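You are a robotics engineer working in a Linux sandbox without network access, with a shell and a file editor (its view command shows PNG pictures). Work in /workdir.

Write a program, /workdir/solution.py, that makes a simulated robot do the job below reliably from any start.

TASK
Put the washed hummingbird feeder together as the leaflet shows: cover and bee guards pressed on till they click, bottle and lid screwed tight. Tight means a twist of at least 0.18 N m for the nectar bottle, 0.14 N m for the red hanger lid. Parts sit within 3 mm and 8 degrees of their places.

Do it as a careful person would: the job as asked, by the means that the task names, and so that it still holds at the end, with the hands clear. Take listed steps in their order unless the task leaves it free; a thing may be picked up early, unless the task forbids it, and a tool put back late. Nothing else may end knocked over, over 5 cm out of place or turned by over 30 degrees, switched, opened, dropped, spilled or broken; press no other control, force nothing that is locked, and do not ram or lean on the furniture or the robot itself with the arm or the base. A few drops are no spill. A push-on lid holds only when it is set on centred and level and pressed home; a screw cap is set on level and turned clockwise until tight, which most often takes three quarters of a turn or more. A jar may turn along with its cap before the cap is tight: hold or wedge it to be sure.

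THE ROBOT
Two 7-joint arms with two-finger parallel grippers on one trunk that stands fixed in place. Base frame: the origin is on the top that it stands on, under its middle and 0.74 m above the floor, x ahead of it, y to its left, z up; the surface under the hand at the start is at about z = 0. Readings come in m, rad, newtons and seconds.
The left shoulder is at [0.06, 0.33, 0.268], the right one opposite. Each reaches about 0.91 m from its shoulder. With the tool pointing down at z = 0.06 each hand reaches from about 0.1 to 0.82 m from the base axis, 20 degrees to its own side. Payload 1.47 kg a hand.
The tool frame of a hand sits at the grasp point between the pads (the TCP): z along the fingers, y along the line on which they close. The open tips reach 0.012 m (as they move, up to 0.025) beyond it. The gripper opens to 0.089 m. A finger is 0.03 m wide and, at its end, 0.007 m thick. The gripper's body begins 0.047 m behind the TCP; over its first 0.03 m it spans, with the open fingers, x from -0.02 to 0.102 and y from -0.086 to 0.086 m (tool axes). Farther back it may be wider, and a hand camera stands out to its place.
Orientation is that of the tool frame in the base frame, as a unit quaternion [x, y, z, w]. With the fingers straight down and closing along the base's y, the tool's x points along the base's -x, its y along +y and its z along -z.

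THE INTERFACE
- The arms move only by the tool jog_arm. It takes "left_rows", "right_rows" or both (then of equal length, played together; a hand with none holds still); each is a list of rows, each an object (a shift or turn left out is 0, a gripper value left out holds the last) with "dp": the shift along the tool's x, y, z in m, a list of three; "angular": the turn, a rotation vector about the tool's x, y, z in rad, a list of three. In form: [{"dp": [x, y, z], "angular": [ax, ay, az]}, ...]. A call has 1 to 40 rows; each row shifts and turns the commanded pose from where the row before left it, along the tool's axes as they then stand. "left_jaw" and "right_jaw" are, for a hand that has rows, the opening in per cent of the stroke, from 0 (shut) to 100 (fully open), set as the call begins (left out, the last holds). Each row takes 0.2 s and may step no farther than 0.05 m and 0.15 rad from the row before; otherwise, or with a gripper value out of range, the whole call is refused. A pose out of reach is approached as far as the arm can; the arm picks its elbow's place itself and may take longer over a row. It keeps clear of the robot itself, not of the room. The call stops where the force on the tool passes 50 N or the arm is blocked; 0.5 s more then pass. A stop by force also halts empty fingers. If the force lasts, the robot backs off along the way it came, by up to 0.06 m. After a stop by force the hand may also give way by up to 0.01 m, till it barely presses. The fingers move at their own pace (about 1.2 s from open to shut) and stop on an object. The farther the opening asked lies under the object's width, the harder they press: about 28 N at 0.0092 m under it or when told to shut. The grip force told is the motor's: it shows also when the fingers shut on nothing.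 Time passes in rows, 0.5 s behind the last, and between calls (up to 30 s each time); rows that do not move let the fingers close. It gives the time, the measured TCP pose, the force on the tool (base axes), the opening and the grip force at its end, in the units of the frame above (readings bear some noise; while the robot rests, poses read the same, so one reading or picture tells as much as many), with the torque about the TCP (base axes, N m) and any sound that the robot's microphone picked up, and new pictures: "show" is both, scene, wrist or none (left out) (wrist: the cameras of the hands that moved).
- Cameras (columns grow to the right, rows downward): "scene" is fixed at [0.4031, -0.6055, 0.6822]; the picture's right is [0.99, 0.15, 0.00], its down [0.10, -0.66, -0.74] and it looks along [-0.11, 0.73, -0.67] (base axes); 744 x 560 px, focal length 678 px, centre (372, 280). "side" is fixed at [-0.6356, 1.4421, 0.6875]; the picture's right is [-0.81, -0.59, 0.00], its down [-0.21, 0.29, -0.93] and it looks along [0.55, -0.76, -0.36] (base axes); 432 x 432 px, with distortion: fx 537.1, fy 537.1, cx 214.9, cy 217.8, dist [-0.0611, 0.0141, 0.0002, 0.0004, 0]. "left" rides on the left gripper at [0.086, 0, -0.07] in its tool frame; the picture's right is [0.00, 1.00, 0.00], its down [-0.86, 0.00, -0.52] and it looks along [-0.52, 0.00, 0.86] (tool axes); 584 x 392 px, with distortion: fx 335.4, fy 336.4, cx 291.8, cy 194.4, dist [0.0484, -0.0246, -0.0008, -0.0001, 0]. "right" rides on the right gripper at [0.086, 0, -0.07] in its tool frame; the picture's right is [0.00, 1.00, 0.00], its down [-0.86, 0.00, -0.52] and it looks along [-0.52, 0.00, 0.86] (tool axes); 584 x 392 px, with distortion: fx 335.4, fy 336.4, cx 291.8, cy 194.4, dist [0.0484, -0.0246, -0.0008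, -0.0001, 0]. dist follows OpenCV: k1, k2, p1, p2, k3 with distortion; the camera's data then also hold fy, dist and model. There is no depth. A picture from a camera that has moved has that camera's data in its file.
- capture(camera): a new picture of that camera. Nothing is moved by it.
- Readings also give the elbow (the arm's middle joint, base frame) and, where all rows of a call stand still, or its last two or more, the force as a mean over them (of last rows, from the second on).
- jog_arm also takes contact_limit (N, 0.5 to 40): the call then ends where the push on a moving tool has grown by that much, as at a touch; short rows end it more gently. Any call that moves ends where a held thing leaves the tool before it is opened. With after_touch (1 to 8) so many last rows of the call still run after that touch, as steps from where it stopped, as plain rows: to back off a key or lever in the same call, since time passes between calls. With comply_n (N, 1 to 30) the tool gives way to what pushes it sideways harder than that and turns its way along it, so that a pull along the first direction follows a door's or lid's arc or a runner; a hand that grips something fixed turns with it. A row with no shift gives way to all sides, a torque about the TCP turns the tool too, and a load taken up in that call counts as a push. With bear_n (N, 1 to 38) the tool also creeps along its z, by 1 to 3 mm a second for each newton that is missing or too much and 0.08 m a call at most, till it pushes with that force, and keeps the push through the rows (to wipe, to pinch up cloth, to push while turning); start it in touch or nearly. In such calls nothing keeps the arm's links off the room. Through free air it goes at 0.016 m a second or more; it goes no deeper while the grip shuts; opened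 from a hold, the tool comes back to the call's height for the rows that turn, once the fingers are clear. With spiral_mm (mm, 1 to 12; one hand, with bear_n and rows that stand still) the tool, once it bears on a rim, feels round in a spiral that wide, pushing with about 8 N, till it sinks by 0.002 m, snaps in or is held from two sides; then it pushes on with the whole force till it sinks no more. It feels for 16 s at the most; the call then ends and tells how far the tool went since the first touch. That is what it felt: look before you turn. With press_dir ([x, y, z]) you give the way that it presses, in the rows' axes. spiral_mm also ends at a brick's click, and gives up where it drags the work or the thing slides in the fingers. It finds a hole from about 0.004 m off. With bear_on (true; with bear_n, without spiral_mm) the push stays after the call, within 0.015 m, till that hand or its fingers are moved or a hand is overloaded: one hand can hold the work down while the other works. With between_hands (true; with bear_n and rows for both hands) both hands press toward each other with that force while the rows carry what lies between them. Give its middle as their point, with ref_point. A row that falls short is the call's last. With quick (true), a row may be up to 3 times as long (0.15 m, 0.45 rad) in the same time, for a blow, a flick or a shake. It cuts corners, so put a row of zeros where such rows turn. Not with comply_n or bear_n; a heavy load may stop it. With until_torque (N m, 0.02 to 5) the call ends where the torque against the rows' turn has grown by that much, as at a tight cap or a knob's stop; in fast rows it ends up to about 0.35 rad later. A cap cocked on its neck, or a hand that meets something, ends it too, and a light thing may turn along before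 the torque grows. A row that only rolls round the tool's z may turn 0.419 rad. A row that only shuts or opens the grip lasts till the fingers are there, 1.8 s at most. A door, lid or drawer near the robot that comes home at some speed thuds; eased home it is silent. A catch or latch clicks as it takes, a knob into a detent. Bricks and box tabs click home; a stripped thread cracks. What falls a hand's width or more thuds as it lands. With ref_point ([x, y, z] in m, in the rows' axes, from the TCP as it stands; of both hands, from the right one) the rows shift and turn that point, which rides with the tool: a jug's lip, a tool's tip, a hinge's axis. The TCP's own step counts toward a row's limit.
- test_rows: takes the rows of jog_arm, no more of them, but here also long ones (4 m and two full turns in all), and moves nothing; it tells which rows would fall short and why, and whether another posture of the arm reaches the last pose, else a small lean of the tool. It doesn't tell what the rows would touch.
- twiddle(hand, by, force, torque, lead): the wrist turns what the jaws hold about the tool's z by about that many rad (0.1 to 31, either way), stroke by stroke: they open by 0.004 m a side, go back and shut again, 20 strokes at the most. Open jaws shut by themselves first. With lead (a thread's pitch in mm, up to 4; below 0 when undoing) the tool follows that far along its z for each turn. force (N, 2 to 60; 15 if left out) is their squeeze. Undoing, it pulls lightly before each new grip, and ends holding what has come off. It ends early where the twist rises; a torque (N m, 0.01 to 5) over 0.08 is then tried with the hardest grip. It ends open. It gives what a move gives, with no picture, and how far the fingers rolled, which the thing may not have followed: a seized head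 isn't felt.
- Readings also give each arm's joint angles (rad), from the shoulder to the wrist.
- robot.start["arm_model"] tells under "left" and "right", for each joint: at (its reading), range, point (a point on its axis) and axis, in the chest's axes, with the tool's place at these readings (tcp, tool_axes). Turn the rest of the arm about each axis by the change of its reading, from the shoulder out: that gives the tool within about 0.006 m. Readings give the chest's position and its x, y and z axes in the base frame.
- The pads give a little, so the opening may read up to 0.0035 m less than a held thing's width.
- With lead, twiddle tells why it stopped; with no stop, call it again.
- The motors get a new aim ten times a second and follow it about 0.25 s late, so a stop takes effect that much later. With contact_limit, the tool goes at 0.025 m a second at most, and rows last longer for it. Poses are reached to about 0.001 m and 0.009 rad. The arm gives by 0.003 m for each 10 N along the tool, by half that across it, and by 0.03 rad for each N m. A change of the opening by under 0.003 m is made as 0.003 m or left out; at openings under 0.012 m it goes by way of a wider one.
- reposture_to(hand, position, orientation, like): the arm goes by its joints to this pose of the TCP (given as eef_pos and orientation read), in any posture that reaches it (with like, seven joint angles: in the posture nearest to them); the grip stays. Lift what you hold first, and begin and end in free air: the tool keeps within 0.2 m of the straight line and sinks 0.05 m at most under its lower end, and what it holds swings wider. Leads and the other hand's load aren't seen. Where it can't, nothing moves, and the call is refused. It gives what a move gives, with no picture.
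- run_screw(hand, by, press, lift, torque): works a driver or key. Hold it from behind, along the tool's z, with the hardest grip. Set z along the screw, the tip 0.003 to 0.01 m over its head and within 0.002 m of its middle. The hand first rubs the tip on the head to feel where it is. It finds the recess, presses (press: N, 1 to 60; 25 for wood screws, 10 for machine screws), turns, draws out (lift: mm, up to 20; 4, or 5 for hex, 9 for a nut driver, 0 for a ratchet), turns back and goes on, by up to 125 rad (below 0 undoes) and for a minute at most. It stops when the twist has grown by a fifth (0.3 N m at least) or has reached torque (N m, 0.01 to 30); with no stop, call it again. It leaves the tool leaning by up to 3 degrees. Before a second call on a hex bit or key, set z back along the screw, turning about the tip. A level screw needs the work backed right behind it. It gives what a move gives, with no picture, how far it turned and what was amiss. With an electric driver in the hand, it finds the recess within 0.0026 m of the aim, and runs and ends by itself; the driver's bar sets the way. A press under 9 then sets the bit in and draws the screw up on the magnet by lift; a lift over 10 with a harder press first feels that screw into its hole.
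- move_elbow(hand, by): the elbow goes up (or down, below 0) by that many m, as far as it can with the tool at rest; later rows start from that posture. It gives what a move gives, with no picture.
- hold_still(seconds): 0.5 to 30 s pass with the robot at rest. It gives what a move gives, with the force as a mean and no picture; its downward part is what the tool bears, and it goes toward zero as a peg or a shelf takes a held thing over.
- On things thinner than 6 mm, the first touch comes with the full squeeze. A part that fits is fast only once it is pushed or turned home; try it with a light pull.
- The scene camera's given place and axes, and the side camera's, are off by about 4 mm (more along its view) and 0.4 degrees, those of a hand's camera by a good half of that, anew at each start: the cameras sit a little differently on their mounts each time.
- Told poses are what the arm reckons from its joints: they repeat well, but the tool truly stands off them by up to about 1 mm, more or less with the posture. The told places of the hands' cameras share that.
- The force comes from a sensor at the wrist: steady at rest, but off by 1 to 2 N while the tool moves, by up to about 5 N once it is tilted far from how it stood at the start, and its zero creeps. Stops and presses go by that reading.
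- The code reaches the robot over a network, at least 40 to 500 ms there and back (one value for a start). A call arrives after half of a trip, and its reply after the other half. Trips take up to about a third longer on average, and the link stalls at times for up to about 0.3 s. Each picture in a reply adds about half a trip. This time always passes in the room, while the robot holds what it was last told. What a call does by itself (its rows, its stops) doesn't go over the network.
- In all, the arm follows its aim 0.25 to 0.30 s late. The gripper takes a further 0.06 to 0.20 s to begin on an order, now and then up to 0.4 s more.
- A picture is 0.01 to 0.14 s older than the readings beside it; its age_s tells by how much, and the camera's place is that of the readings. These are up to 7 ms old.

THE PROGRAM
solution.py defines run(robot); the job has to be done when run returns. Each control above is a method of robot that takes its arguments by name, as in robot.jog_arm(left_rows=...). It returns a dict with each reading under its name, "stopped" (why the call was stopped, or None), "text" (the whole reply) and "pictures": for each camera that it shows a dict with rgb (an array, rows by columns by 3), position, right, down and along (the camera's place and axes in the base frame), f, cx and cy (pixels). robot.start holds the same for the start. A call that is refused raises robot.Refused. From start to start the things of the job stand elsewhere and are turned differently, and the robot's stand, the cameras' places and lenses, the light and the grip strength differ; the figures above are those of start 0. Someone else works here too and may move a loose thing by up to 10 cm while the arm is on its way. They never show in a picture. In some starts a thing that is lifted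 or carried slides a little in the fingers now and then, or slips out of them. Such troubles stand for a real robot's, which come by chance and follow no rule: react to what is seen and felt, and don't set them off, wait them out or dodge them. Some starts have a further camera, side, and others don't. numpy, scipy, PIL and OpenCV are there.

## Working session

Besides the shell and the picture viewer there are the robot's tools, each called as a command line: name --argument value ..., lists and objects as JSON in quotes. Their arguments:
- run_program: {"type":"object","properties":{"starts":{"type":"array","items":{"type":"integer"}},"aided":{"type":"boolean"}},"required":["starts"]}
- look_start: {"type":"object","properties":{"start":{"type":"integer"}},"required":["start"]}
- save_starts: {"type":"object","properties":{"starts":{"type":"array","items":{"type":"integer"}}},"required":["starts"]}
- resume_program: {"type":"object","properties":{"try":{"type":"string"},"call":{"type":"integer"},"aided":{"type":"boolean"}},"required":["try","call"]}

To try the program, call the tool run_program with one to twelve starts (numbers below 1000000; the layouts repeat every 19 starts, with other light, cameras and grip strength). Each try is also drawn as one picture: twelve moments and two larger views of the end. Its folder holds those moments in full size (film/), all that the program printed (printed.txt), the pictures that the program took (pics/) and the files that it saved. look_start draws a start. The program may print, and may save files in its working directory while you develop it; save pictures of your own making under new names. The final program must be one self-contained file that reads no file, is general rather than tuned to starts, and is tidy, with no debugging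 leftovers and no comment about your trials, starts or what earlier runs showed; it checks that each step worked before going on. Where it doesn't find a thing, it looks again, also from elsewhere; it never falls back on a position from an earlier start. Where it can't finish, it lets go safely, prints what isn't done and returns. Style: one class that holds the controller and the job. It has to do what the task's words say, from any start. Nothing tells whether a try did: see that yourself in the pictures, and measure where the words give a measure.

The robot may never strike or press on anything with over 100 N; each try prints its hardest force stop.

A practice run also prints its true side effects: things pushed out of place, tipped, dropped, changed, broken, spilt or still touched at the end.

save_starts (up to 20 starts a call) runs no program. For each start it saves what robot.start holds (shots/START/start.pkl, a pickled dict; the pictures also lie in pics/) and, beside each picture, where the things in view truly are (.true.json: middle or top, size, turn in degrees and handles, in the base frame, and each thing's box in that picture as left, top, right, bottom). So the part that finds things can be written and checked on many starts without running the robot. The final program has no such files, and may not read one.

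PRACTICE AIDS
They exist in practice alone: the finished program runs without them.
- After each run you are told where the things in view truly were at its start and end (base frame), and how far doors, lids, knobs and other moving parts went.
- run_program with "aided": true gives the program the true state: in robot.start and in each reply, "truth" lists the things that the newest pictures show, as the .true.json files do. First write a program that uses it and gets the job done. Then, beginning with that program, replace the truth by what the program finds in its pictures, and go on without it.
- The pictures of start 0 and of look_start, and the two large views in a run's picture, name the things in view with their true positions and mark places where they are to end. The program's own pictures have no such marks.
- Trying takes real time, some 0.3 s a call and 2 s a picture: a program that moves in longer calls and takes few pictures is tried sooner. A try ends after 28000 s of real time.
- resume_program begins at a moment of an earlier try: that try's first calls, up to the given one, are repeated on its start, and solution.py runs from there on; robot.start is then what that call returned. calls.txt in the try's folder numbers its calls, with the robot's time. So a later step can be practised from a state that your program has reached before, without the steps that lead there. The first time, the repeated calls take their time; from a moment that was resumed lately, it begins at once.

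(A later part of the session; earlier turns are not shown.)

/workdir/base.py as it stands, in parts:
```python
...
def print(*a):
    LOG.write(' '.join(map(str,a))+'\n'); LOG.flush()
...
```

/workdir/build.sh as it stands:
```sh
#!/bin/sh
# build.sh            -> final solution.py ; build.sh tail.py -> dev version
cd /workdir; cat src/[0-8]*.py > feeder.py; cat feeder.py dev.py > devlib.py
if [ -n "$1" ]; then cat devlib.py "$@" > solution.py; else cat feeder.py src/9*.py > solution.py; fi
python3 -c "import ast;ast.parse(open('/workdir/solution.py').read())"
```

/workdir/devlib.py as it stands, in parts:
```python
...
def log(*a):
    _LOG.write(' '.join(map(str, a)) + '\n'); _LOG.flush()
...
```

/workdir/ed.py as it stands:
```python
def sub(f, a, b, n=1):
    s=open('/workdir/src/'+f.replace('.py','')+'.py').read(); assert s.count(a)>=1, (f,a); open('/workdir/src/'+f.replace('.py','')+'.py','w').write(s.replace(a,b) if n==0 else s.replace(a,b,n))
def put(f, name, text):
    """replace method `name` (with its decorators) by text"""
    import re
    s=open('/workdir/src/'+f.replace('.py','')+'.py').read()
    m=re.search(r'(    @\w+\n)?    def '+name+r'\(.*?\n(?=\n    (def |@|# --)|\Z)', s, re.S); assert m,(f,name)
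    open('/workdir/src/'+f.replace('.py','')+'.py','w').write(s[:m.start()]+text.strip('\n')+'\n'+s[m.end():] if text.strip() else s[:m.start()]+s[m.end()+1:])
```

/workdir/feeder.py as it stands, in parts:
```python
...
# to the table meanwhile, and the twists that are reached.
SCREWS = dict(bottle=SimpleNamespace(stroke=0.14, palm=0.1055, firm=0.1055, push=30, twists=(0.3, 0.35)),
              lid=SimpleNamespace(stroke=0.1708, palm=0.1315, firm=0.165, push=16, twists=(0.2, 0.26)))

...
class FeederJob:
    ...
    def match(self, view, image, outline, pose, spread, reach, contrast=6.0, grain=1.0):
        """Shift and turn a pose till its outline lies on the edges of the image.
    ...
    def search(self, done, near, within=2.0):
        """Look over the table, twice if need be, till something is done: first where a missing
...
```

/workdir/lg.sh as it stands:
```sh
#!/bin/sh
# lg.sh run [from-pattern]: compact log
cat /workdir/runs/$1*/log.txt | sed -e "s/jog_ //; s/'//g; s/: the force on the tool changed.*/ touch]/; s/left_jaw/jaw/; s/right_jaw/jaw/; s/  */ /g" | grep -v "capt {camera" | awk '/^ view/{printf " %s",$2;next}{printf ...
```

run_program --starts '[513,514,515,516,517,518,520,522]' --aided true

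```text
start 513: the program ran to its end; ended at 999 s after 517 calls; force stops 0; side effects: none; picture: runs/048_start513/film.png
truly, at the start (base frame, m): nectar basin middle [0.337, 0.223, 0.015], turned -180.0 degrees; green perch ring middle [0.306, 0.481, 0.006], turned 153.0 degrees; white feeder flower middle [0.612, 0.37, 0.006], turned -92.0 degrees; white feeder flower middle [0.546, 0.143, 0.006], turned 68.0 degrees; white feeder flower middle [0.411, 0.095, 0.006], turned -109.0 degrees; white feeder flower middle [0.485, 0.15, 0.006], turned -168.0 degrees; black seal ring middle [0.291, -0.121, 0.003], turned -90.0 degrees; red basin cover middle [0.173, -0.177, 0.016], turned 18.0 degrees; yellow bee guard middle [0.571, -0.024, 0.007], turned 49.0 degrees; yellow bee guard middle [0.476, 0.076, 0.007], turned 107.0 degrees; yellow bee guard middle [0.168, 0.212, 0.007], turned 10.0 degrees; yellow bee guard middle [0.286, 0.093, 0.007], turned -125.0 degrees; nectar bottle middle [0.358, 0.013, 0.028], turned 18.0 degrees; red hanger lid middle [0.498, 0.009, 0.018], turned -105.0 degrees
truly, at the end (base frame, m): nectar basin middle [0.364, 0.234, 0.015], turned -178.0 degrees; green perch ring middle [0.363, 0.234, 0.01], turned 154.0 degrees; white feeder flower middle [0.324, 0.226, 0.04], turned -169.0 degrees; white feeder flower middle [0.355, 0.274, 0.04], turned 29.0 degrees; white feeder flower middle [0.372, 0.194, 0.04], turned -150.0 degrees; white feeder flower middle [0.404, 0.242, 0.04], turned -97.0 degrees; black seal ring middle [0.364, 0.235, 0.037], turned -139.0 degrees; red basin cover middle [0.364, 0.234, 0.038], turned -34.0 degrees; yellow bee guard middle [0.323, 0.226, 0.053], turned -48.0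 degrees; yellow bee guard middle [0.356, 0.274, 0.053], turned 38.0 degrees; yellow bee guard middle [0.404, 0.242, 0.053], turned -66.0 degrees; yellow bee guard middle [0.372, 0.194, 0.053], turned 166.0 degrees; nectar bottle middle [0.364, 0.234, 0.096], turned -52.0 degrees; red hanger lid middle [0.364, 0.234, 0.16], turned -98.0 degrees; leaflet middle [0.712, 0.107, 0.133], turned -86.0 degrees
Setback in placing perch 1 of 1: the perch slipped out of the left hand
UNDO bottle grip 27.0 1:0.25 1:0.24 3:0.18 4:0.18 6:0.13 7:0.11 8:0.09 10:0.07
UNDO lid grip 27.4 1:0.21 2:0.18 3:0.21 3:0.17 5:0.22 6:0.23 7:0.19 8:0.19

start 514: the program ran to its end; ended at 1074 s after 511 calls; force stops 0; side effects: none; picture: runs/048_start514/film.png
truly, at the start (base frame, m): nectar basin middle [0.381, 0.204, 0.015], turned 1.0 degrees; green perch ring middle [0.282, 0.503, 0.006], turned 170.0 degrees; white feeder flower middle [0.428, 0.444, 0.006], turned 82.0 degrees; white feeder flower middle [0.475, 0.329, 0.006], turned 101.0 degrees; white feeder flower middle [0.414, 0.046, 0.006], turned 71.0 degrees; white feeder flower middle [0.531, 0.203, 0.006], turned 155.0 degrees; black seal ring middle [0.231, -0.106, 0.003], turned -75.0 degrees; red basin cover middle [0.204, 0.094, 0.016], turned 56.0 degrees; yellow bee guard middle [0.538, 0.366, 0.007], turned 64.0 degrees; yellow bee guard middle [0.472, 0.283, 0.007], turned 166.0 degrees; yellow bee guard middle [0.528, 0.01, 0.007], turned 20.0 degrees; yellow bee guard middle [0.291, 0.245, 0.007], turned -169.0 degrees; nectar bottle middle [0.415, -0.181, 0.028], turned -68.0 degrees; red hanger lid middle [0.257, -0.219, 0.018], turned -115.0 degrees; leaflet middle [0.693,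 0.252, 0.133], turned -95.0 degrees
truly, at the end (base frame, m): nectar basin middle [0.438, 0.186, 0.015], turned -14.0 degrees; green perch ring middle [0.438, 0.187, 0.01], turned 155.0 degrees; white feeder flower middle [0.449, 0.147, 0.04], turned 141.0 degrees; white feeder flower middle [0.399, 0.175, 0.04], turned 15.0 degrees; white feeder flower middle [0.427, 0.226, 0.04], turned 141.0 degrees; white feeder flower middle [0.477, 0.197, 0.04], turned 127.0 degrees; black seal ring middle [0.438, 0.186, 0.037], turned -134.0 degrees; red basin cover middle [0.438, 0.186, 0.038], turned 60.0 degrees; yellow bee guard middle [0.449, 0.147, 0.053], turned 124.0 degrees; yellow bee guard middle [0.477, 0.197, 0.053], turned -146.0 degrees; yellow bee guard middle [0.398, 0.175, 0.053], turned -84.0 degrees; yellow bee guard middle [0.427, 0.226, 0.053], turned 87.0 degrees; nectar bottle middle [0.438, 0.186, 0.096], turned -100.0 degrees; red hanger lid middle [0.438, 0.186, 0.16], turned -111.0 degrees; leaflet middle [0.693, 0.252, 0.133], turned -95.0 degrees
UNDO bottle grip 27.1 1:0.24 2:0.23 3:0.23 5:0.19 6:0.16 7:0.13 9:0.11 10:0.09
UNDO lid grip 27.0 1:0.16 2:0.16 3:0.17 4:0.16 5:0.14 6:0.14 7:0.14 8:0.14

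start 515: the program ran to its end; ended at 1045 s after 551 calls; force stops 0; side effects: none; picture: runs/048_start515/film.png
truly, at the start (base frame, m): nectar basin middle [0.421, 0.306, 0.015], turned -14.0 degrees; green perch ring middle [0.195, 0.51, 0.006], turned 58.0 degrees; white feeder flower middle [0.371, 0.546, 0.006], turned 93.0 degrees; white feeder flower middle [0.425, 0.499, 0.006], turned 132.0 degrees; white feeder flower middle [0.449, 0.437, 0.006], turned -66.0 degrees; white feeder flower middle [0.209, 0.126, 0.006], turned -45.0 degrees; black seal ring middle [0.278, 0.026, 0.003], turned 8.0 degrees; red basin cover middle [0.394, 0.01, 0.016], turned 88.0 degrees; yellow bee guard middle [0.242, 0.204, 0.007], turned -93.0 degrees; yellow bee guard middle [0.422, 0.183, 0.007], turned -85.0 degrees; yellow bee guard middle [0.286, 0.151, 0.007], turned 90.0 degrees; yellow bee guard middle [0.506, 0.159, 0.007], turned -10.0 degrees; nectar bottle middle [0.294, -0.184, 0.028], turned 101.0 degrees; red hanger lid middle [0.184, -0.131, 0.018], turned -136.0 degrees; leaflet middle [0.697, 0.301, 0.133], turned -90.0 degrees
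truly, at the end (base frame, m): nectar basin middle [0.459, 0.291, 0.015], turned -17.0 degrees; green perch ring middle [0.458, 0.292, 0.01], turned 53.0 degrees; white feeder flower middle [0.418, 0.286, 0.04], turned 8.0 degrees; white feeder flower middle [0.454, 0.332, 0.04], turned -155.0 degrees; white feeder flower middle [0.5, 0.297, 0.04], turned -100.0 degrees; white feeder flower middle [0.465, 0.251, 0.04], turned 25.0 degrees; black seal ring middle [0.458, 0.291, 0.037], turned 38.0 degrees; red basin cover middle [0.459, 0.291, 0.038], turned 53.0 degrees; yellow bee guard middle [0.465, 0.251, 0.053], turned -6.0 degrees; yellow bee guard middle [0.5, 0.297, 0.053], turned -1.0 degrees; yellow bee guard middle [0.419, 0.286, 0.053], turned 174.0 degrees; yellow bee guard middle [0.454, 0.332, 0.053], turned 71.0 degrees; nectar bottle middle [0.459, 0.291, 0.096], turned 34.0 degrees; red hanger lid middle [0.459, 0.291, 0.16], turned -123.0 degrees; leaflet middle [0.697, 0.301, 0.133], turned -90.0 degrees
Setback in placing cover 1 of 1: the cover slipped out of the left hand
Setback in placing guard 4 of 4: the guard has moved
Setback in placing guard 4 of 4: the guard is no longer where it was
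UNDO bottle grip 27.3 0:0.23 1:0.21 3:0.16 4:0.17 6:0.13 7:0.10 9:0.09 10:0.07
UNDO lid grip 27.5 0:0.15 2:0.13 3:0.14 4:0.15 5:0.13 6:0.14 7:0.12 8:0.16

start 516: the program ran to its end; ended at 933 s after 504 calls; force stops 0; side effects: none; picture: runs/048_start516/film.png
truly, at the start (base frame, m): nectar basin middle [0.431, 0.287, 0.015], turned 86.0 degrees; green perch ring middle [0.27, 0.513, 0.006], turned 36.0 degrees; white feeder flower middle [0.519, 0.517, 0.006], turned 127.0 degrees; white feeder flower middle [0.48, 0.172, 0.006], turned -147.0 degrees; white feeder flower middle [0.451, 0.582, 0.006], turned -87.0 degrees; white feeder flower middle [0.319, 0.258, 0.006], turned 36.0 degrees; black seal ring middle [0.181, -0.021, 0.003], turned 117.0 degrees; red basin cover middle [0.34, 0.058, 0.016], turned -169.0 degrees; yellow bee guard middle [0.573, 0.359, 0.007], turned -121.0 degrees; yellow bee guard middle [0.418, 0.428, 0.007], turned 22.0 degrees; yellow bee guard middle [0.229, 0.174, 0.007], turned 148.0 degrees; yellow bee guard middle [0.187, -0.165, 0.007], turned -117.0 degrees; nectar bottle middle [0.522, 0.018, 0.028], turned -108.0 degrees; red hanger lid middle [0.358, -0.137, 0.018], turned -118.0 degrees; leaflet middle [0.723, 0.318, 0.133], turned -88.0 degrees
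truly, at the end (base frame, m): nectar basin middle [0.468, 0.283, 0.015], turned 79.0 degrees; green perch ring middle [0.468, 0.282, 0.01], turned 28.0 degrees; white feeder flower middle [0.429, 0.294, 0.04], turned -161.0 degrees; white feeder flower middle [0.48, 0.322, 0.04], turned 144.0 degrees; white feeder flower middle [0.457, 0.243, 0.04], turned -179.0 degrees; white feeder flower middle [0.507, 0.271, 0.04], turned 19.0 degrees; black seal ring middle [0.468, 0.283, 0.037], turned 73.0 degrees; red basin cover middle [0.468, 0.283, 0.038], turned -152.0 degrees; yellow bee guard middle [0.48, 0.322, 0.053], turned -168.0 degrees; yellow bee guard middle [0.508, 0.271, 0.053], turned 111.0 degrees; yellow bee guard middle [0.429, 0.295, 0.053], turned 56.0 degrees; yellow bee guard middle [0.457, 0.244, 0.053], turned 150.0 degrees; nectar bottle middle [0.468, 0.283, 0.096], turned -138.0 degrees; red hanger lid middle [0.468, 0.283, 0.16], turned -109.0 degrees; leaflet middle [0.723, 0.318, 0.133], turned -88.0 degrees
Setback in placing cover 1 of 1: the cover has moved
Setback in placing cover 1 of 1: the cover is no longer where it was
UNDO bottle grip 28.2 1:0.26 1:0.27 3:0.29 3:0.27 4:0.25 6:0.23 7:0.19 9:0.15
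UNDO lid grip 27.0 1:0.19 3:0.16 3:0.19 4:0.16 6:0.19 6:0.17 8:0.16 9:0.15

start 517: the program ran to its end; ended at 1118 s after 595 calls; force stops 0; side effects: none; picture: runs/048_start517/film.png
truly, at the start (base frame, m): nectar basin middle [0.596, -0.001, 0.015], turned 108.0 degrees; green perch ring middle [0.314, -0.174, 0.006], turned -141.0 degrees; white feeder flower middle [0.545, 0.134, 0.006], turned 114.0 degrees; white feeder flower middle [0.405, 0.099, 0.006], turned 175.0 degrees; white feeder flower middle [0.161, 0.039, 0.006], turned -53.0 degrees; white feeder flower middle [0.45, 0.016, 0.006], turned -84.0 degrees; black seal ring middle [0.691, 0.12, 0.003], turned 23.0 degrees; red basin cover middle [0.82, -0.113, 0.016], turned 114.0 degrees; yellow bee guard middle [0.72, 0.061, 0.007], turned 23.0 degrees; yellow bee guard middle [0.701, 0.196, 0.007], turned 1.0 degrees; yellow bee guard middle [0.507, 0.229, 0.007], turned 10.0 degrees; yellow bee guard middle [0.488, 0.188, 0.007], turned 65.0 degrees; nectar bottle middle [0.787, -0.275, 0.028], turned 31.0 degrees; red hanger lid middle [0.861, 0.08, 0.018], turned -97.0 degrees; leaflet middle [0.508, 0.378, 0.133], turned -2.0 degrees
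truly, at the end (base frame, m): nectar basin middle [0.618, -0.008, 0.015], turned 104.0 degrees; green perch ring middle [0.618, -0.007, 0.01], turned -145.0 degrees; white feeder flower middle [0.628, 0.032, 0.04], turned 76.0 degrees; white feeder flower middle [0.579, 0.003, 0.04], turned 96.0 degrees; white feeder flower middle [0.609, -0.047, 0.04], turned -67.0 degrees; white feeder flower middle [0.658, -0.017, 0.04], turned -123.0 degrees; black seal ring middle [0.619, -0.007, 0.037], turned -18.0 degrees; red basin cover middle [0.618, -0.008, 0.038], turned 121.0 degrees; yellow bee guard middle [0.658, -0.017, 0.053], turned 90.0 degrees; yellow bee guard middle [0.578, 0.002, 0.053], turned -87.0 degrees; yellow bee guard middle [0.609, -0.047, 0.053], turned -80.0 degrees; yellow bee guard middle [0.628, 0.032, 0.053], turned -23.0 degrees; nectar bottle middle [0.618, -0.008, 0.096], turned 105.0 degrees; red hanger lid middle [0.618, -0.008, 0.16], turned -85.0 degrees; leaflet middle [0.508, 0.378, 0.133], turned -2.0 degrees
Setback in placing flower 1 of 4: the flower has slid in the fingers
UNDO bottle grip 26.9 0:0.26 2:0.20 3:0.19 4:0.15 6:0.12 7:0.12 9:0.08 10:0.07
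Setback in placing lid 1 of 1: the lid is no longer where it was
UNDO lid grip 27.8 1:0.19 2:0.19 4:0.18 5:0.18 5:0.19 7:0.17 8:0.16 10:0.17

start 518: the program ran to its end; ended at 751 s after 375 calls; force stops 0; side effects: none; picture: runs/048_start518/film.png
truly, at the start (base frame, m): nectar basin middle [0.344, 0.062, 0.015], turned 15.0 degrees; green perch ring middle [0.291, 0.26, 0.006], turned -78.0 degrees; white feeder flower middle [0.435, 0.485, 0.006], turned 21.0 degrees; white feeder flower middle [0.476, -0.05, 0.006], turned 33.0 degrees; white feeder flower middle [0.565, 0.154, 0.006], turned 150.0 degrees; white feeder flower middle [0.562, -0.125, 0.006], turned 32.0 degrees; black seal ring middle [0.235, -0.192, 0.003], turned 6.0 degrees; red basin cover middle [0.376, -0.101, 0.016], turned -89.0 degrees; yellow bee guard middle [0.377, -0.235, 0.007], turned -51.0 degrees; yellow bee guard middle [0.492, 0.207, 0.007], turned 87.0 degrees; yellow bee guard middle [0.273, -0.332, 0.007], turned -17.0 degrees; yellow bee guard middle [0.465, -0.001, 0.007], turned -160.0 degrees; nectar bottle middle [0.064, -0.145, 0.028], turned 75.0 degrees; red hanger lid middle [0.443, -0.229, 0.018], turned -32.0 degrees; leaflet middle [0.712, 0.108, 0.133], turned -92.0 degrees
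truly, at the end (base frame, m): nectar basin middle [0.36, 0.056, 0.015], turned 13.0 degrees; green perch ring middle [0.36, 0.057, 0.01], turned -78.0 degrees; white feeder flower middle [0.337, 0.022, 0.04], turned 91.0 degrees; white feeder flower middle [0.394, 0.032, 0.04], turned 108.0 degrees; white feeder flower middle [0.384, 0.089, 0.04], turned -125.0 degrees; white feeder flower middle [0.327, 0.079, 0.04], turned 109.0 degrees; black seal ring middle [0.36, 0.056, 0.037], turned 55.0 degrees; red basin cover middle [0.36, 0.056, 0.038], turned -80.0 degrees; yellow bee guard middle [0.327, 0.079, 0.053], turned -132.0 degrees; yellow bee guard middle [0.384, 0.089, 0.053], turned 172.0 degrees; yellow bee guard middle [0.337, 0.022, 0.053], turned 21.0 degrees; yellow bee guard middle [0.394, 0.032, 0.053], turned -75.0 degrees; nectar bottle middle [0.36, 0.056, 0.096], turned -81.0 degrees; red hanger lid middle [0.443, -0.229, 0.018], turned -32.0 degrees; leaflet middle [0.712, 0.108, 0.133], turned -92.0 degrees
Setback in placing flower 1 of 4: the fingers did not get hold of the flower
TEST FAILED bottle TypeError("'NoneType' object is not iterable")

start 520: the program ran to its end; ended at 1251 s after 562 calls; force stops 0; side effects: none; picture: runs/048_start520/film.png
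truly, at the start (base frame, m): nectar basin middle [0.295, -0.093, 0.015], turned 129.0 degrees; green perch ring middle [0.22, 0.143, 0.006], turned -158.0 degrees; white feeder flower middle [0.509, 0.096, 0.006], turned -161.0 degrees; white feeder flower middle [0.434, 0.15, 0.006], turned 137.0 degrees; white feeder flower middle [0.55, -0.008, 0.006], turned -43.0 degrees; white feeder flower middle [0.225, -0.221, 0.006], turned 93.0 degrees; black seal ring middle [0.325, -0.543, 0.003], turned 83.0 degrees; red basin cover middle [0.469, -0.253, 0.016], turned -81.0 degrees; yellow bee guard middle [0.543, -0.359, 0.007], turned 38.0 degrees; yellow bee guard middle [0.316, -0.214, 0.007], turned -11.0 degrees; yellow bee guard middle [0.57, -0.133, 0.007], turned -172.0 degrees; yellow bee guard middle [0.495, -0.506, 0.007], turned 161.0 degrees; nectar bottle middle [0.444, -0.043, 0.028], turned -78.0 degrees; red hanger lid middle [0.314, -0.4, 0.018], turned 116.0 degrees; leaflet middle [0.721, -0.12, 0.133], turned -86.0 degrees
truly, at the end (base frame, m): nectar basin middle [0.34, -0.083, 0.015], turned 128.0 degrees; green perch ring middle [0.34, -0.084, 0.01], turned -160.0 degrees; white feeder flower middle [0.321, -0.12, 0.04], turned -81.0 degrees; white feeder flower middle [0.303, -0.065, 0.04], turned 45.0 degrees; white feeder flower middle [0.359, -0.047, 0.04], turned -117.0 degrees; white feeder flower middle [0.377, -0.102, 0.04], turned 45.0 degrees; black seal ring middle [0.341, -0.083, 0.037], turned 120.0 degrees; red basin cover middle [0.34, -0.083, 0.038], turned -72.0 degrees; yellow bee guard middle [0.304, -0.065, 0.053], turned -32.0 degrees; yellow bee guard middle [0.377, -0.102, 0.053], turned -99.0 degrees; yellow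 bee guard middle [0.359, -0.047, 0.053], turned 92.0 degrees; yellow bee guard middle [0.322, -0.12, 0.053], turned -120.0 degrees; nectar bottle middle [0.34, -0.083, 0.096], turned -93.0 degrees; red hanger lid middle [0.34, -0.083, 0.16], turned 124.0 degrees; leaflet middle [0.721, -0.12, 0.133], turned -86.0 degrees
Setback in placing flower 4 of 4: the flower has slid in the fingers
Setback in placing guard 1 of 4: the guard has slid in the fingers
Setback in placing guard 2 of 4: the guard has slid in the fingers
UNDO bottle grip 27.1 0:0.31 1:0.31 3:0.28 3:0.26 5:0.21 6:0.21 7:0.18 9:0.16
UNDO lid grip 28.0 1:0.19 2:0.17 3:0.18 4:0.21 5:0.20 5:0.17 7:0.17 7:0.20

start 522: the program ran to its end; ended at 1029 s after 538 calls; force stops 0; side effects: none; picture: runs/048_start522/film.png
truly, at the start (base frame, m): nectar basin middle [0.476, 0.024, 0.015], turned 8.0 degrees; green perch ring middle [0.26, -0.086, 0.006], turned -70.0 degrees; white feeder flower middle [0.333, 0.08, 0.006], turned -174.0 degrees; white feeder flower middle [0.18, 0.059, 0.006], turned -81.0 degrees; white feeder flower middle [0.269, 0.08, 0.006], turned -59.0 degrees; white feeder flower middle [0.263, 0.139, 0.006], turned 164.0 degrees; black seal ring middle [0.648, -0.084, 0.003], turned -9.0 degrees; red basin cover middle [0.508, -0.148, 0.016], turned -83.0 degrees; yellow bee guard middle [0.462, 0.161, 0.007], turned -77.0 degrees; yellow bee guard middle [0.233, 0.192, 0.007], turned -30.0 degrees; yellow bee guard middle [0.709, 0.217, 0.007], turned -179.0 degrees; yellow bee guard middle [0.823, 0.105, 0.007], turned 164.0 degrees; nectar bottle middle [0.661, -0.217, 0.028], turned -133.0 degrees; red hanger lid middle [0.651, 0.057, 0.018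], turned 49.0 degrees; leaflet middle [0.474, 0.35, 0.133], turned 0.0 degrees
truly, at the end (base frame, m): nectar basin middle [0.518, 0.03, 0.015], turned 7.0 degrees; green perch ring middle [0.517, 0.029, 0.01], turned -71.0 degrees; white feeder flower middle [0.554, 0.01, 0.04], turned 151.0 degrees; white feeder flower middle [0.498, -0.006, 0.04], turned -11.0 degrees; white feeder flower middle [0.538, 0.065, 0.04], turned -119.0 degrees; white feeder flower middle [0.482, 0.05, 0.04], turned 79.0 degrees; black seal ring middle [0.518, 0.029, 0.037], turned 3.0 degrees; red basin cover middle [0.518, 0.03, 0.038], turned -74.0 degrees; yellow bee guard middle [0.554, 0.01, 0.053], turned -75.0 degrees; yellow bee guard middle [0.482, 0.05, 0.053], turned -105.0 degrees; yellow bee guard middle [0.538, 0.066, 0.053], turned 94.0 degrees; yellow bee guard middle [0.498, -0.006, 0.053], turned 74.0 degrees; nectar bottle middle [0.518, 0.03, 0.096], turned -36.0 degrees; red hanger lid middle [0.518, 0.03, 0.16], turned 64.0 degrees; leaflet middle [0.474, 0.35, 0.133], turned 0.0 degrees
UNDO bottle grip 27.1 1:0.20 1:0.18 3:0.14 4:0.10 6:0.08 8:0.06 9:0.04 11:0.02
UNDO lid grip 27.3 2:0.14 2:0.12 3:0.12 5:0.11 6:0.10 7:0.11 8:0.09 9:0.09
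```

```bash
cd /workdir && cp final_042.py solution.py
```

```text
(no output)
```

```bash
cd /workdir; W=200 ./lg.sh 048_start522 | grep -n "until_torque: 0.[23]\|bear_n: 24" | cut -c1-260;  W=170 ./lg.sh 048_start522 | tail -22 | head -9
```

```text
508:369 t727 {bear_n: 30, until_torque: 0.3} r [500.9 36.1 105.5] yaw-251 z[-0.1 0.1] F[-1.2, -1.8, 0.7] T[0.11, 0.0, -0.01] gap57.5/27.1 [stopped in row 6 (right hand): the torque grew by the amount aske
511:372 t733 {bear_n: 30, until_torque: 0.35} r [503.5 38.4 105.6] yaw-254 z[-0. 0.2] F[-1.8, -1.3, 2.7] T[-0.07, 0.01, -0.01] gap57.5/27.6 [stopped in row 4 (right hand): the torque grew by the amount as
526:386 t762 {bear_n: 24, bear_on: True, press_dir: [0.6691306063588582, 0.0, 0.7431448254773942]} l [487.6 95.1 61.8] yaw-253 z[ 11.8 -36.9] F[-7.9, 3.5, 22.7] T[-0.25, 0.08, -0.07] gap0.0/22.3 
563:432 t827 {bear_n: 30, until_torque: 0.3} l [507. 38.1 105.9] yaw86 z[ 0.1 -0.2] F[-0.5, -0.4, -0.3] T[0.07, -0.02, -0.03] gap56.8/27.1 [stopped in row 7 (left hand): the torque grew by the amount aske
566:435 t832 {bear_n: 30, until_torque: 0.35} l [511. 36.6 106.1] yaw86 z[ 0.2 -0.2] F[-1.3, 0.7, 4.5] T[0.15, 0.25, -0.02] gap56.8/27.6 [stopped in row 3 (left hand): the torque grew by the amount asked;
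634:494 t970 {bear_n: 16, until_torque: 0.2} l [519.1 30.9 163.6] yaw48 z[ 0.2 -0.5] F[-0.1, -0.5, 0.3] T[0.07, 0.09, -0.03] gap58.0/26.2 [stopped in row 9 (left hand): the torque grew by the amount asked
637:497 t978 {bear_n: 16, until_torque: 0.26} l [520.9 29.6 163.6] yaw40 z[ 0.3 -0.4] F[-0.4, -0.2, 0.7] T[0.11, 0.11, -0.04] gap58.0/26.0 [stopped in row 9 (left hand): the torque grew by the amount aske
651:510 t1003 {bear_n: 24, bear_on: True, press_dir: [0.6691306063588582, 0.0, 0.7431448254773942]} r [467.3 15.7 61.5] yaw-143 z[31.3 23.2] F[-5.7, -6.5, 24.0] T[-0.07, 0.18, 0.04] gap0.0/21.3 
506 t994 repo r [ 525.8 -347.2 184.4] yaw-118 z[22.2 3.3] F[0.3, -0.5, 0.4] T[0.06, 0.06, 0.01] gap0.0/21.4 q[-0.28 -0.18 0.24 2.5 0.28 0.43 1.74] 
507 t996 repo r [407. -0.2 112.3] yaw-143 z[30.5 22.9] F[0.0, -0.6, 0.2] T[0.05, 0.02, 0.03] gap0.0/21.5 q[ 0.42 0.16 0.53 2.69 0.6 -0.48 2.78] 
508 t998 r [466.4 14.7 74.2] yaw-143 z[30.5 23. ] F[0.2, -0.6, 0.5] T[0.03, 0.06, 0.03] gap0.0/20.7 
509 t1001 {contact_limit: 3} r [466.6 14.4 62.2] yaw-143 z[30.5 22.9] F[0.4, -0.8, 0.7] T[0.04, 0.07, 0.06] gap0.0/22.3 ["stopped in row 8 (right hand) touch]
510 t1003 {bear_n: 24, bear_on: True, press_dir: [0.6691306063588582, 0.0, 0.7431448254773942]} r [467.3 15.7 61.5] yaw-143 z[31.3 23.2] F[-5.7, -6.5, 24.0] T[-0.07, 0.18
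512 t1004 {jaw: 89.99} l [521.2 30.1 240.5] yaw-4 z[-0. -0.1] F[0.7, -0.6, -0.4] T[0.09, 0.09, -0.02] gap80.0/0.1 
513 t1007 l [522.2 30.7 164.9] yaw-4 z[-0. -0.1] F[0.6, -0.8, -0.2] T[0.11, 0.07, -0.01] gap80.0/0.2 
514 t1009 {jaw: 0.0} l [522.9 31.8 165.9] yaw-4 z[0. 0.1] F[0.5, 1.8, 1.4] T[0.14, 0.09, -0.09] gap58.5/27.6 
515 t1010 l [523. 31.8 165.9] yaw-4 z[0.1 0.1] F[0.6, 1.9, 1.2] T[0.11, 0.08, -0.1] gap58.5/27.6 
```

```bash
cd /workdir && cat > undo.py <<'E'
import re,sys,glob
for d in sorted(glob.glob('runs/%s*'%sys.argv[1])):
    L=[l for l in open(d+'/log.txt') if re.match(r'\d+ t',l) and 'capt' not in l]
    out=d[5:]
    for i,l in enumerate(L):
        if "'bear_n': 24, 'bear_on': True, 'press_dir" in l:
            T=[float(re.search(r'T\[[^,]*,[^,]*, ([^\]]*)\]',x).group(1)) for x in L[i+1:i+13]]
            z=(T[0]+T[1])/2
            out+=f"\n   open {z:5.2f} shut {z-T[3]:5.2f} undo "+' '.join(f'{z-t:.2f}' for t in T[4:])
    print(out)
E
python3 undo.py 048
```

```text
048_start513
   open  0.00 shut  0.03 undo 0.28 0.27 0.21 0.21 0.16 0.14 0.12 0.10
   open  0.01 shut  0.00 undo 0.22 0.18 0.22 0.17 0.22 0.23 0.20 0.20
048_start514
   open  0.00 shut  0.01 undo 0.25 0.24 0.24 0.20 0.17 0.14 0.12 0.10
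   open -0.01 shut  0.06 undo 0.22 0.22 0.22 0.22 0.20 0.20 0.20 0.20
048_start515
   open  0.00 shut  0.01 undo 0.24 0.22 0.17 0.18 0.14 0.11 0.10 0.08
   open -0.01 shut  0.07 undo 0.22 0.20 0.21 0.22 0.20 0.21 0.19 0.23
048_start516
   open  0.01 shut -0.07 undo 0.18 0.20 0.21 0.20 0.18 0.15 0.12 0.08
   open  0.00 shut  0.03 undo 0.22 0.19 0.22 0.19 0.22 0.20 0.19 0.18
048_start517
   open  0.00 shut  0.02 undo 0.28 0.22 0.21 0.17 0.14 0.14 0.10 0.09
   open -0.01 shut  0.02 undo 0.21 0.21 0.20 0.20 0.21 0.20 0.18 0.20
048_start518
048_start520
   open  0.01 shut -0.07 undo 0.24 0.24 0.21 0.19 0.14 0.14 0.11 0.09
   open  0.03 shut  0.03 undo 0.21 0.20 0.20 0.23 0.23 0.20 0.20 0.23
048_start522
   open -0.01 shut  0.07 undo 0.27 0.24 0.21 0.16 0.15 0.12 0.10 0.09
   open -0.01 shut  0.09 undo 0.22 0.21 0.21 0.20 0.18 0.20 0.17 0.17
```

```bash
cd /workdir && cat > solution.py <<'E'
def run(robot):
    def tell(r):
        t = {x["name"]: x["yaw"] for x in robot.capture(camera="scene")["truth"]}
        lid, bo, co, ba = (t.get(k, 0) for k in ("red hanger lid", "nectar bottle", "red basin cover", "nectar basin"))
        print("lid-bottle", (lid - bo) % 360, "bottle-cover", (bo - co) % 360, "cover", co, "Tz", r["left_wrist_torque"][2], [l for l in r["text"].split("\n") if "heard" in l])
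    for k in range(26):
        tell(robot.jog_arm(left_rows=[dict(angular=[0, 0, 0.02])] * 4))
E
```

```text
(no output)
```

resume_program --try "048_start522" --call 515 --aided true

```text
start 522: the program ran to its end; ended at 1057 s after 52 calls; force stops 0; side effects: hf cover is still touched; hf lid is still touched; picture: runs/049_start522/film.png
truly, at the start (base frame, m): nectar basin middle [0.476, 0.024, 0.015], turned 8.0 degrees; green perch ring middle [0.26, -0.086, 0.006], turned -70.0 degrees; white feeder flower middle [0.333, 0.08, 0.006], turned -174.0 degrees; white feeder flower middle [0.18, 0.059, 0.006], turned -81.0 degrees; white feeder flower middle [0.269, 0.08, 0.006], turned -59.0 degrees; white feeder flower middle [0.263, 0.139, 0.006], turned 164.0 degrees; black seal ring middle [0.648, -0.084, 0.003], turned -9.0 degrees; red basin cover middle [0.508, -0.148, 0.016], turned -83.0 degrees; yellow bee guard middle [0.462, 0.161, 0.007], turned -77.0 degrees; yellow bee guard middle [0.233, 0.192, 0.007], turned -30.0 degrees; yellow bee guard middle [0.709, 0.217, 0.007], turned -179.0 degrees; yellow bee guard middle [0.823, 0.105, 0.007], turned 164.0 degrees; nectar bottle middle [0.661, -0.217, 0.028], turned -133.0 degrees; red hanger lid middle [0.651, 0.057, 0.018], turned 49.0 degrees; leaflet middle [0.474, 0.35, 0.133], turned 0.0 degrees
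truly, at the end (base frame, m): nectar basin middle [0.513, -0.01, 0.018], turned -47.0 degrees; green perch ring middle [0.513, -0.01, 0.013], turned -124.0 degrees; white feeder flower middle [0.51, -0.05, 0.043], turned 89.0 degrees; white feeder flower middle [0.471, -0.008, 0.04], turned -73.0 degrees; white feeder flower middle [0.552, -0.011, 0.044], turned 180.0 degrees; white feeder flower middle [0.513, 0.031, 0.041], turned 16.0 degrees; black seal ring middle [0.513, -0.01, 0.04], turned -60.0 degrees; red basin cover middle [0.512, -0.01, 0.04], turned -137.0 degrees; yellow bee guard middle [0.51, -0.05, 0.056], turned -137.0 degrees; yellow bee guard middle [0.513, 0.032, 0.055], turned -168.0 degrees; yellow bee guard middle [0.552, -0.01, 0.057], turned 31.0 degrees; yellow bee guard middle [0.471, -0.008, 0.054], turned 11.0 degrees; nectar bottle middle [0.51, -0.008, 0.099], turned -110.0 degrees; red hanger lid middle [0.507, -0.007, 0.162], turned -25.0 degrees; leaflet middle [0.474, 0.35, 0.133], turned 0.0 degrees
lid-bottle 84.0 bottle-cover 37.0 cover -87.0 Tz 0.36 []
lid-bottle 85.0 bottle-cover 35.0 cover -90.0 Tz 0.3 []
lid-bottle 85.0 bottle-cover 33.0 cover -93.0 Tz 0.4 []
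lid-bottle 85.0 bottle-cover 32.0 cover -96.0 Tz 0.57 []
lid-bottle 85.0 bottle-cover 32.0 cover -98.0 Tz 0.55 []
lid-bottle 85.0 bottle-cover 31.0 cover -98.0 Tz 0.46 []
lid-bottle 85.0 bottle-cover 31.0 cover -98.0 Tz 0.31 []
lid-bottle 84.0 bottle-cover 31.0 cover -100.0 Tz 0.57 []
lid-bottle 85.0 bottle-cover 30.0 cover -103.0 Tz 0.64 []
lid-bottle 85.0 bottle-cover 29.0 cover -106.0 Tz 0.7 []
lid-bottle 85.0 bottle-cover 28.0 cover -109.0 Tz 0.77 []
lid-bottle 85.0 bottle-cover 27.0 cover -110.0 Tz 0.72 []
lid-bottle 84.0 bottle-cover 28.0 cover -111.0 Tz 0.62 []
lid-bottle 85.0 bottle-cover 27.0 cover -111.0 Tz 0.54 []
lid-bottle 85.0 bottle-cover 27.0 cover -111.0 Tz 0.42 []
lid-bottle 85.0 bottle-cover 26.0 cover -111.0 Tz 0.5 []
lid-bottle 84.0 bottle-cover 27.0 cover -113.0 Tz 0.46 []
lid-bottle 85.0 bottle-cover 26.0 cover -115.0 Tz 0.55 []
lid-bottle 85.0 bottle-cover 26.0 cover -117.0 Tz 0.45 []
lid-bottle 85.0 bottle-cover 26.0 cover -117.0 Tz 0.18 []
lid-bottle 85.0 bottle-cover 26.0 cover -118.0 Tz 0.18 []
lid-bottle 84.0 bottle-cover 27.0 cover -121.0 Tz 0.29 []
lid-bottle 85.0 bottle-cover 26.0 cover -123.0 Tz 0.38 []
lid-bottle 85.0 bottle-cover 26.0 cover -123.0 Tz 0.09 []
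lid-bottle 85.0 bottle-cover 26.0 cover -124.0 Tz 0.17 []
lid-bottle 85.0 bottle-cover 27.0 cover -137.0 Tz 0.02 []
```

```bash
cd /workdir && cp final_042.py solution.py
```

```text
(no output)
```

```bash
cd /workdir && python3 - <<'E'
from ed import *
sub('00_head','push=30, twists=(0.3, 0.35)','push=34, twists=(0.36, 0.46)')
sub('00_head','push=16, twists=(0.2, 0.26)','push=20, twists=(0.22, 0.3)')
E
./build.sh xr.py xu.py
```

```text
(no output)
```

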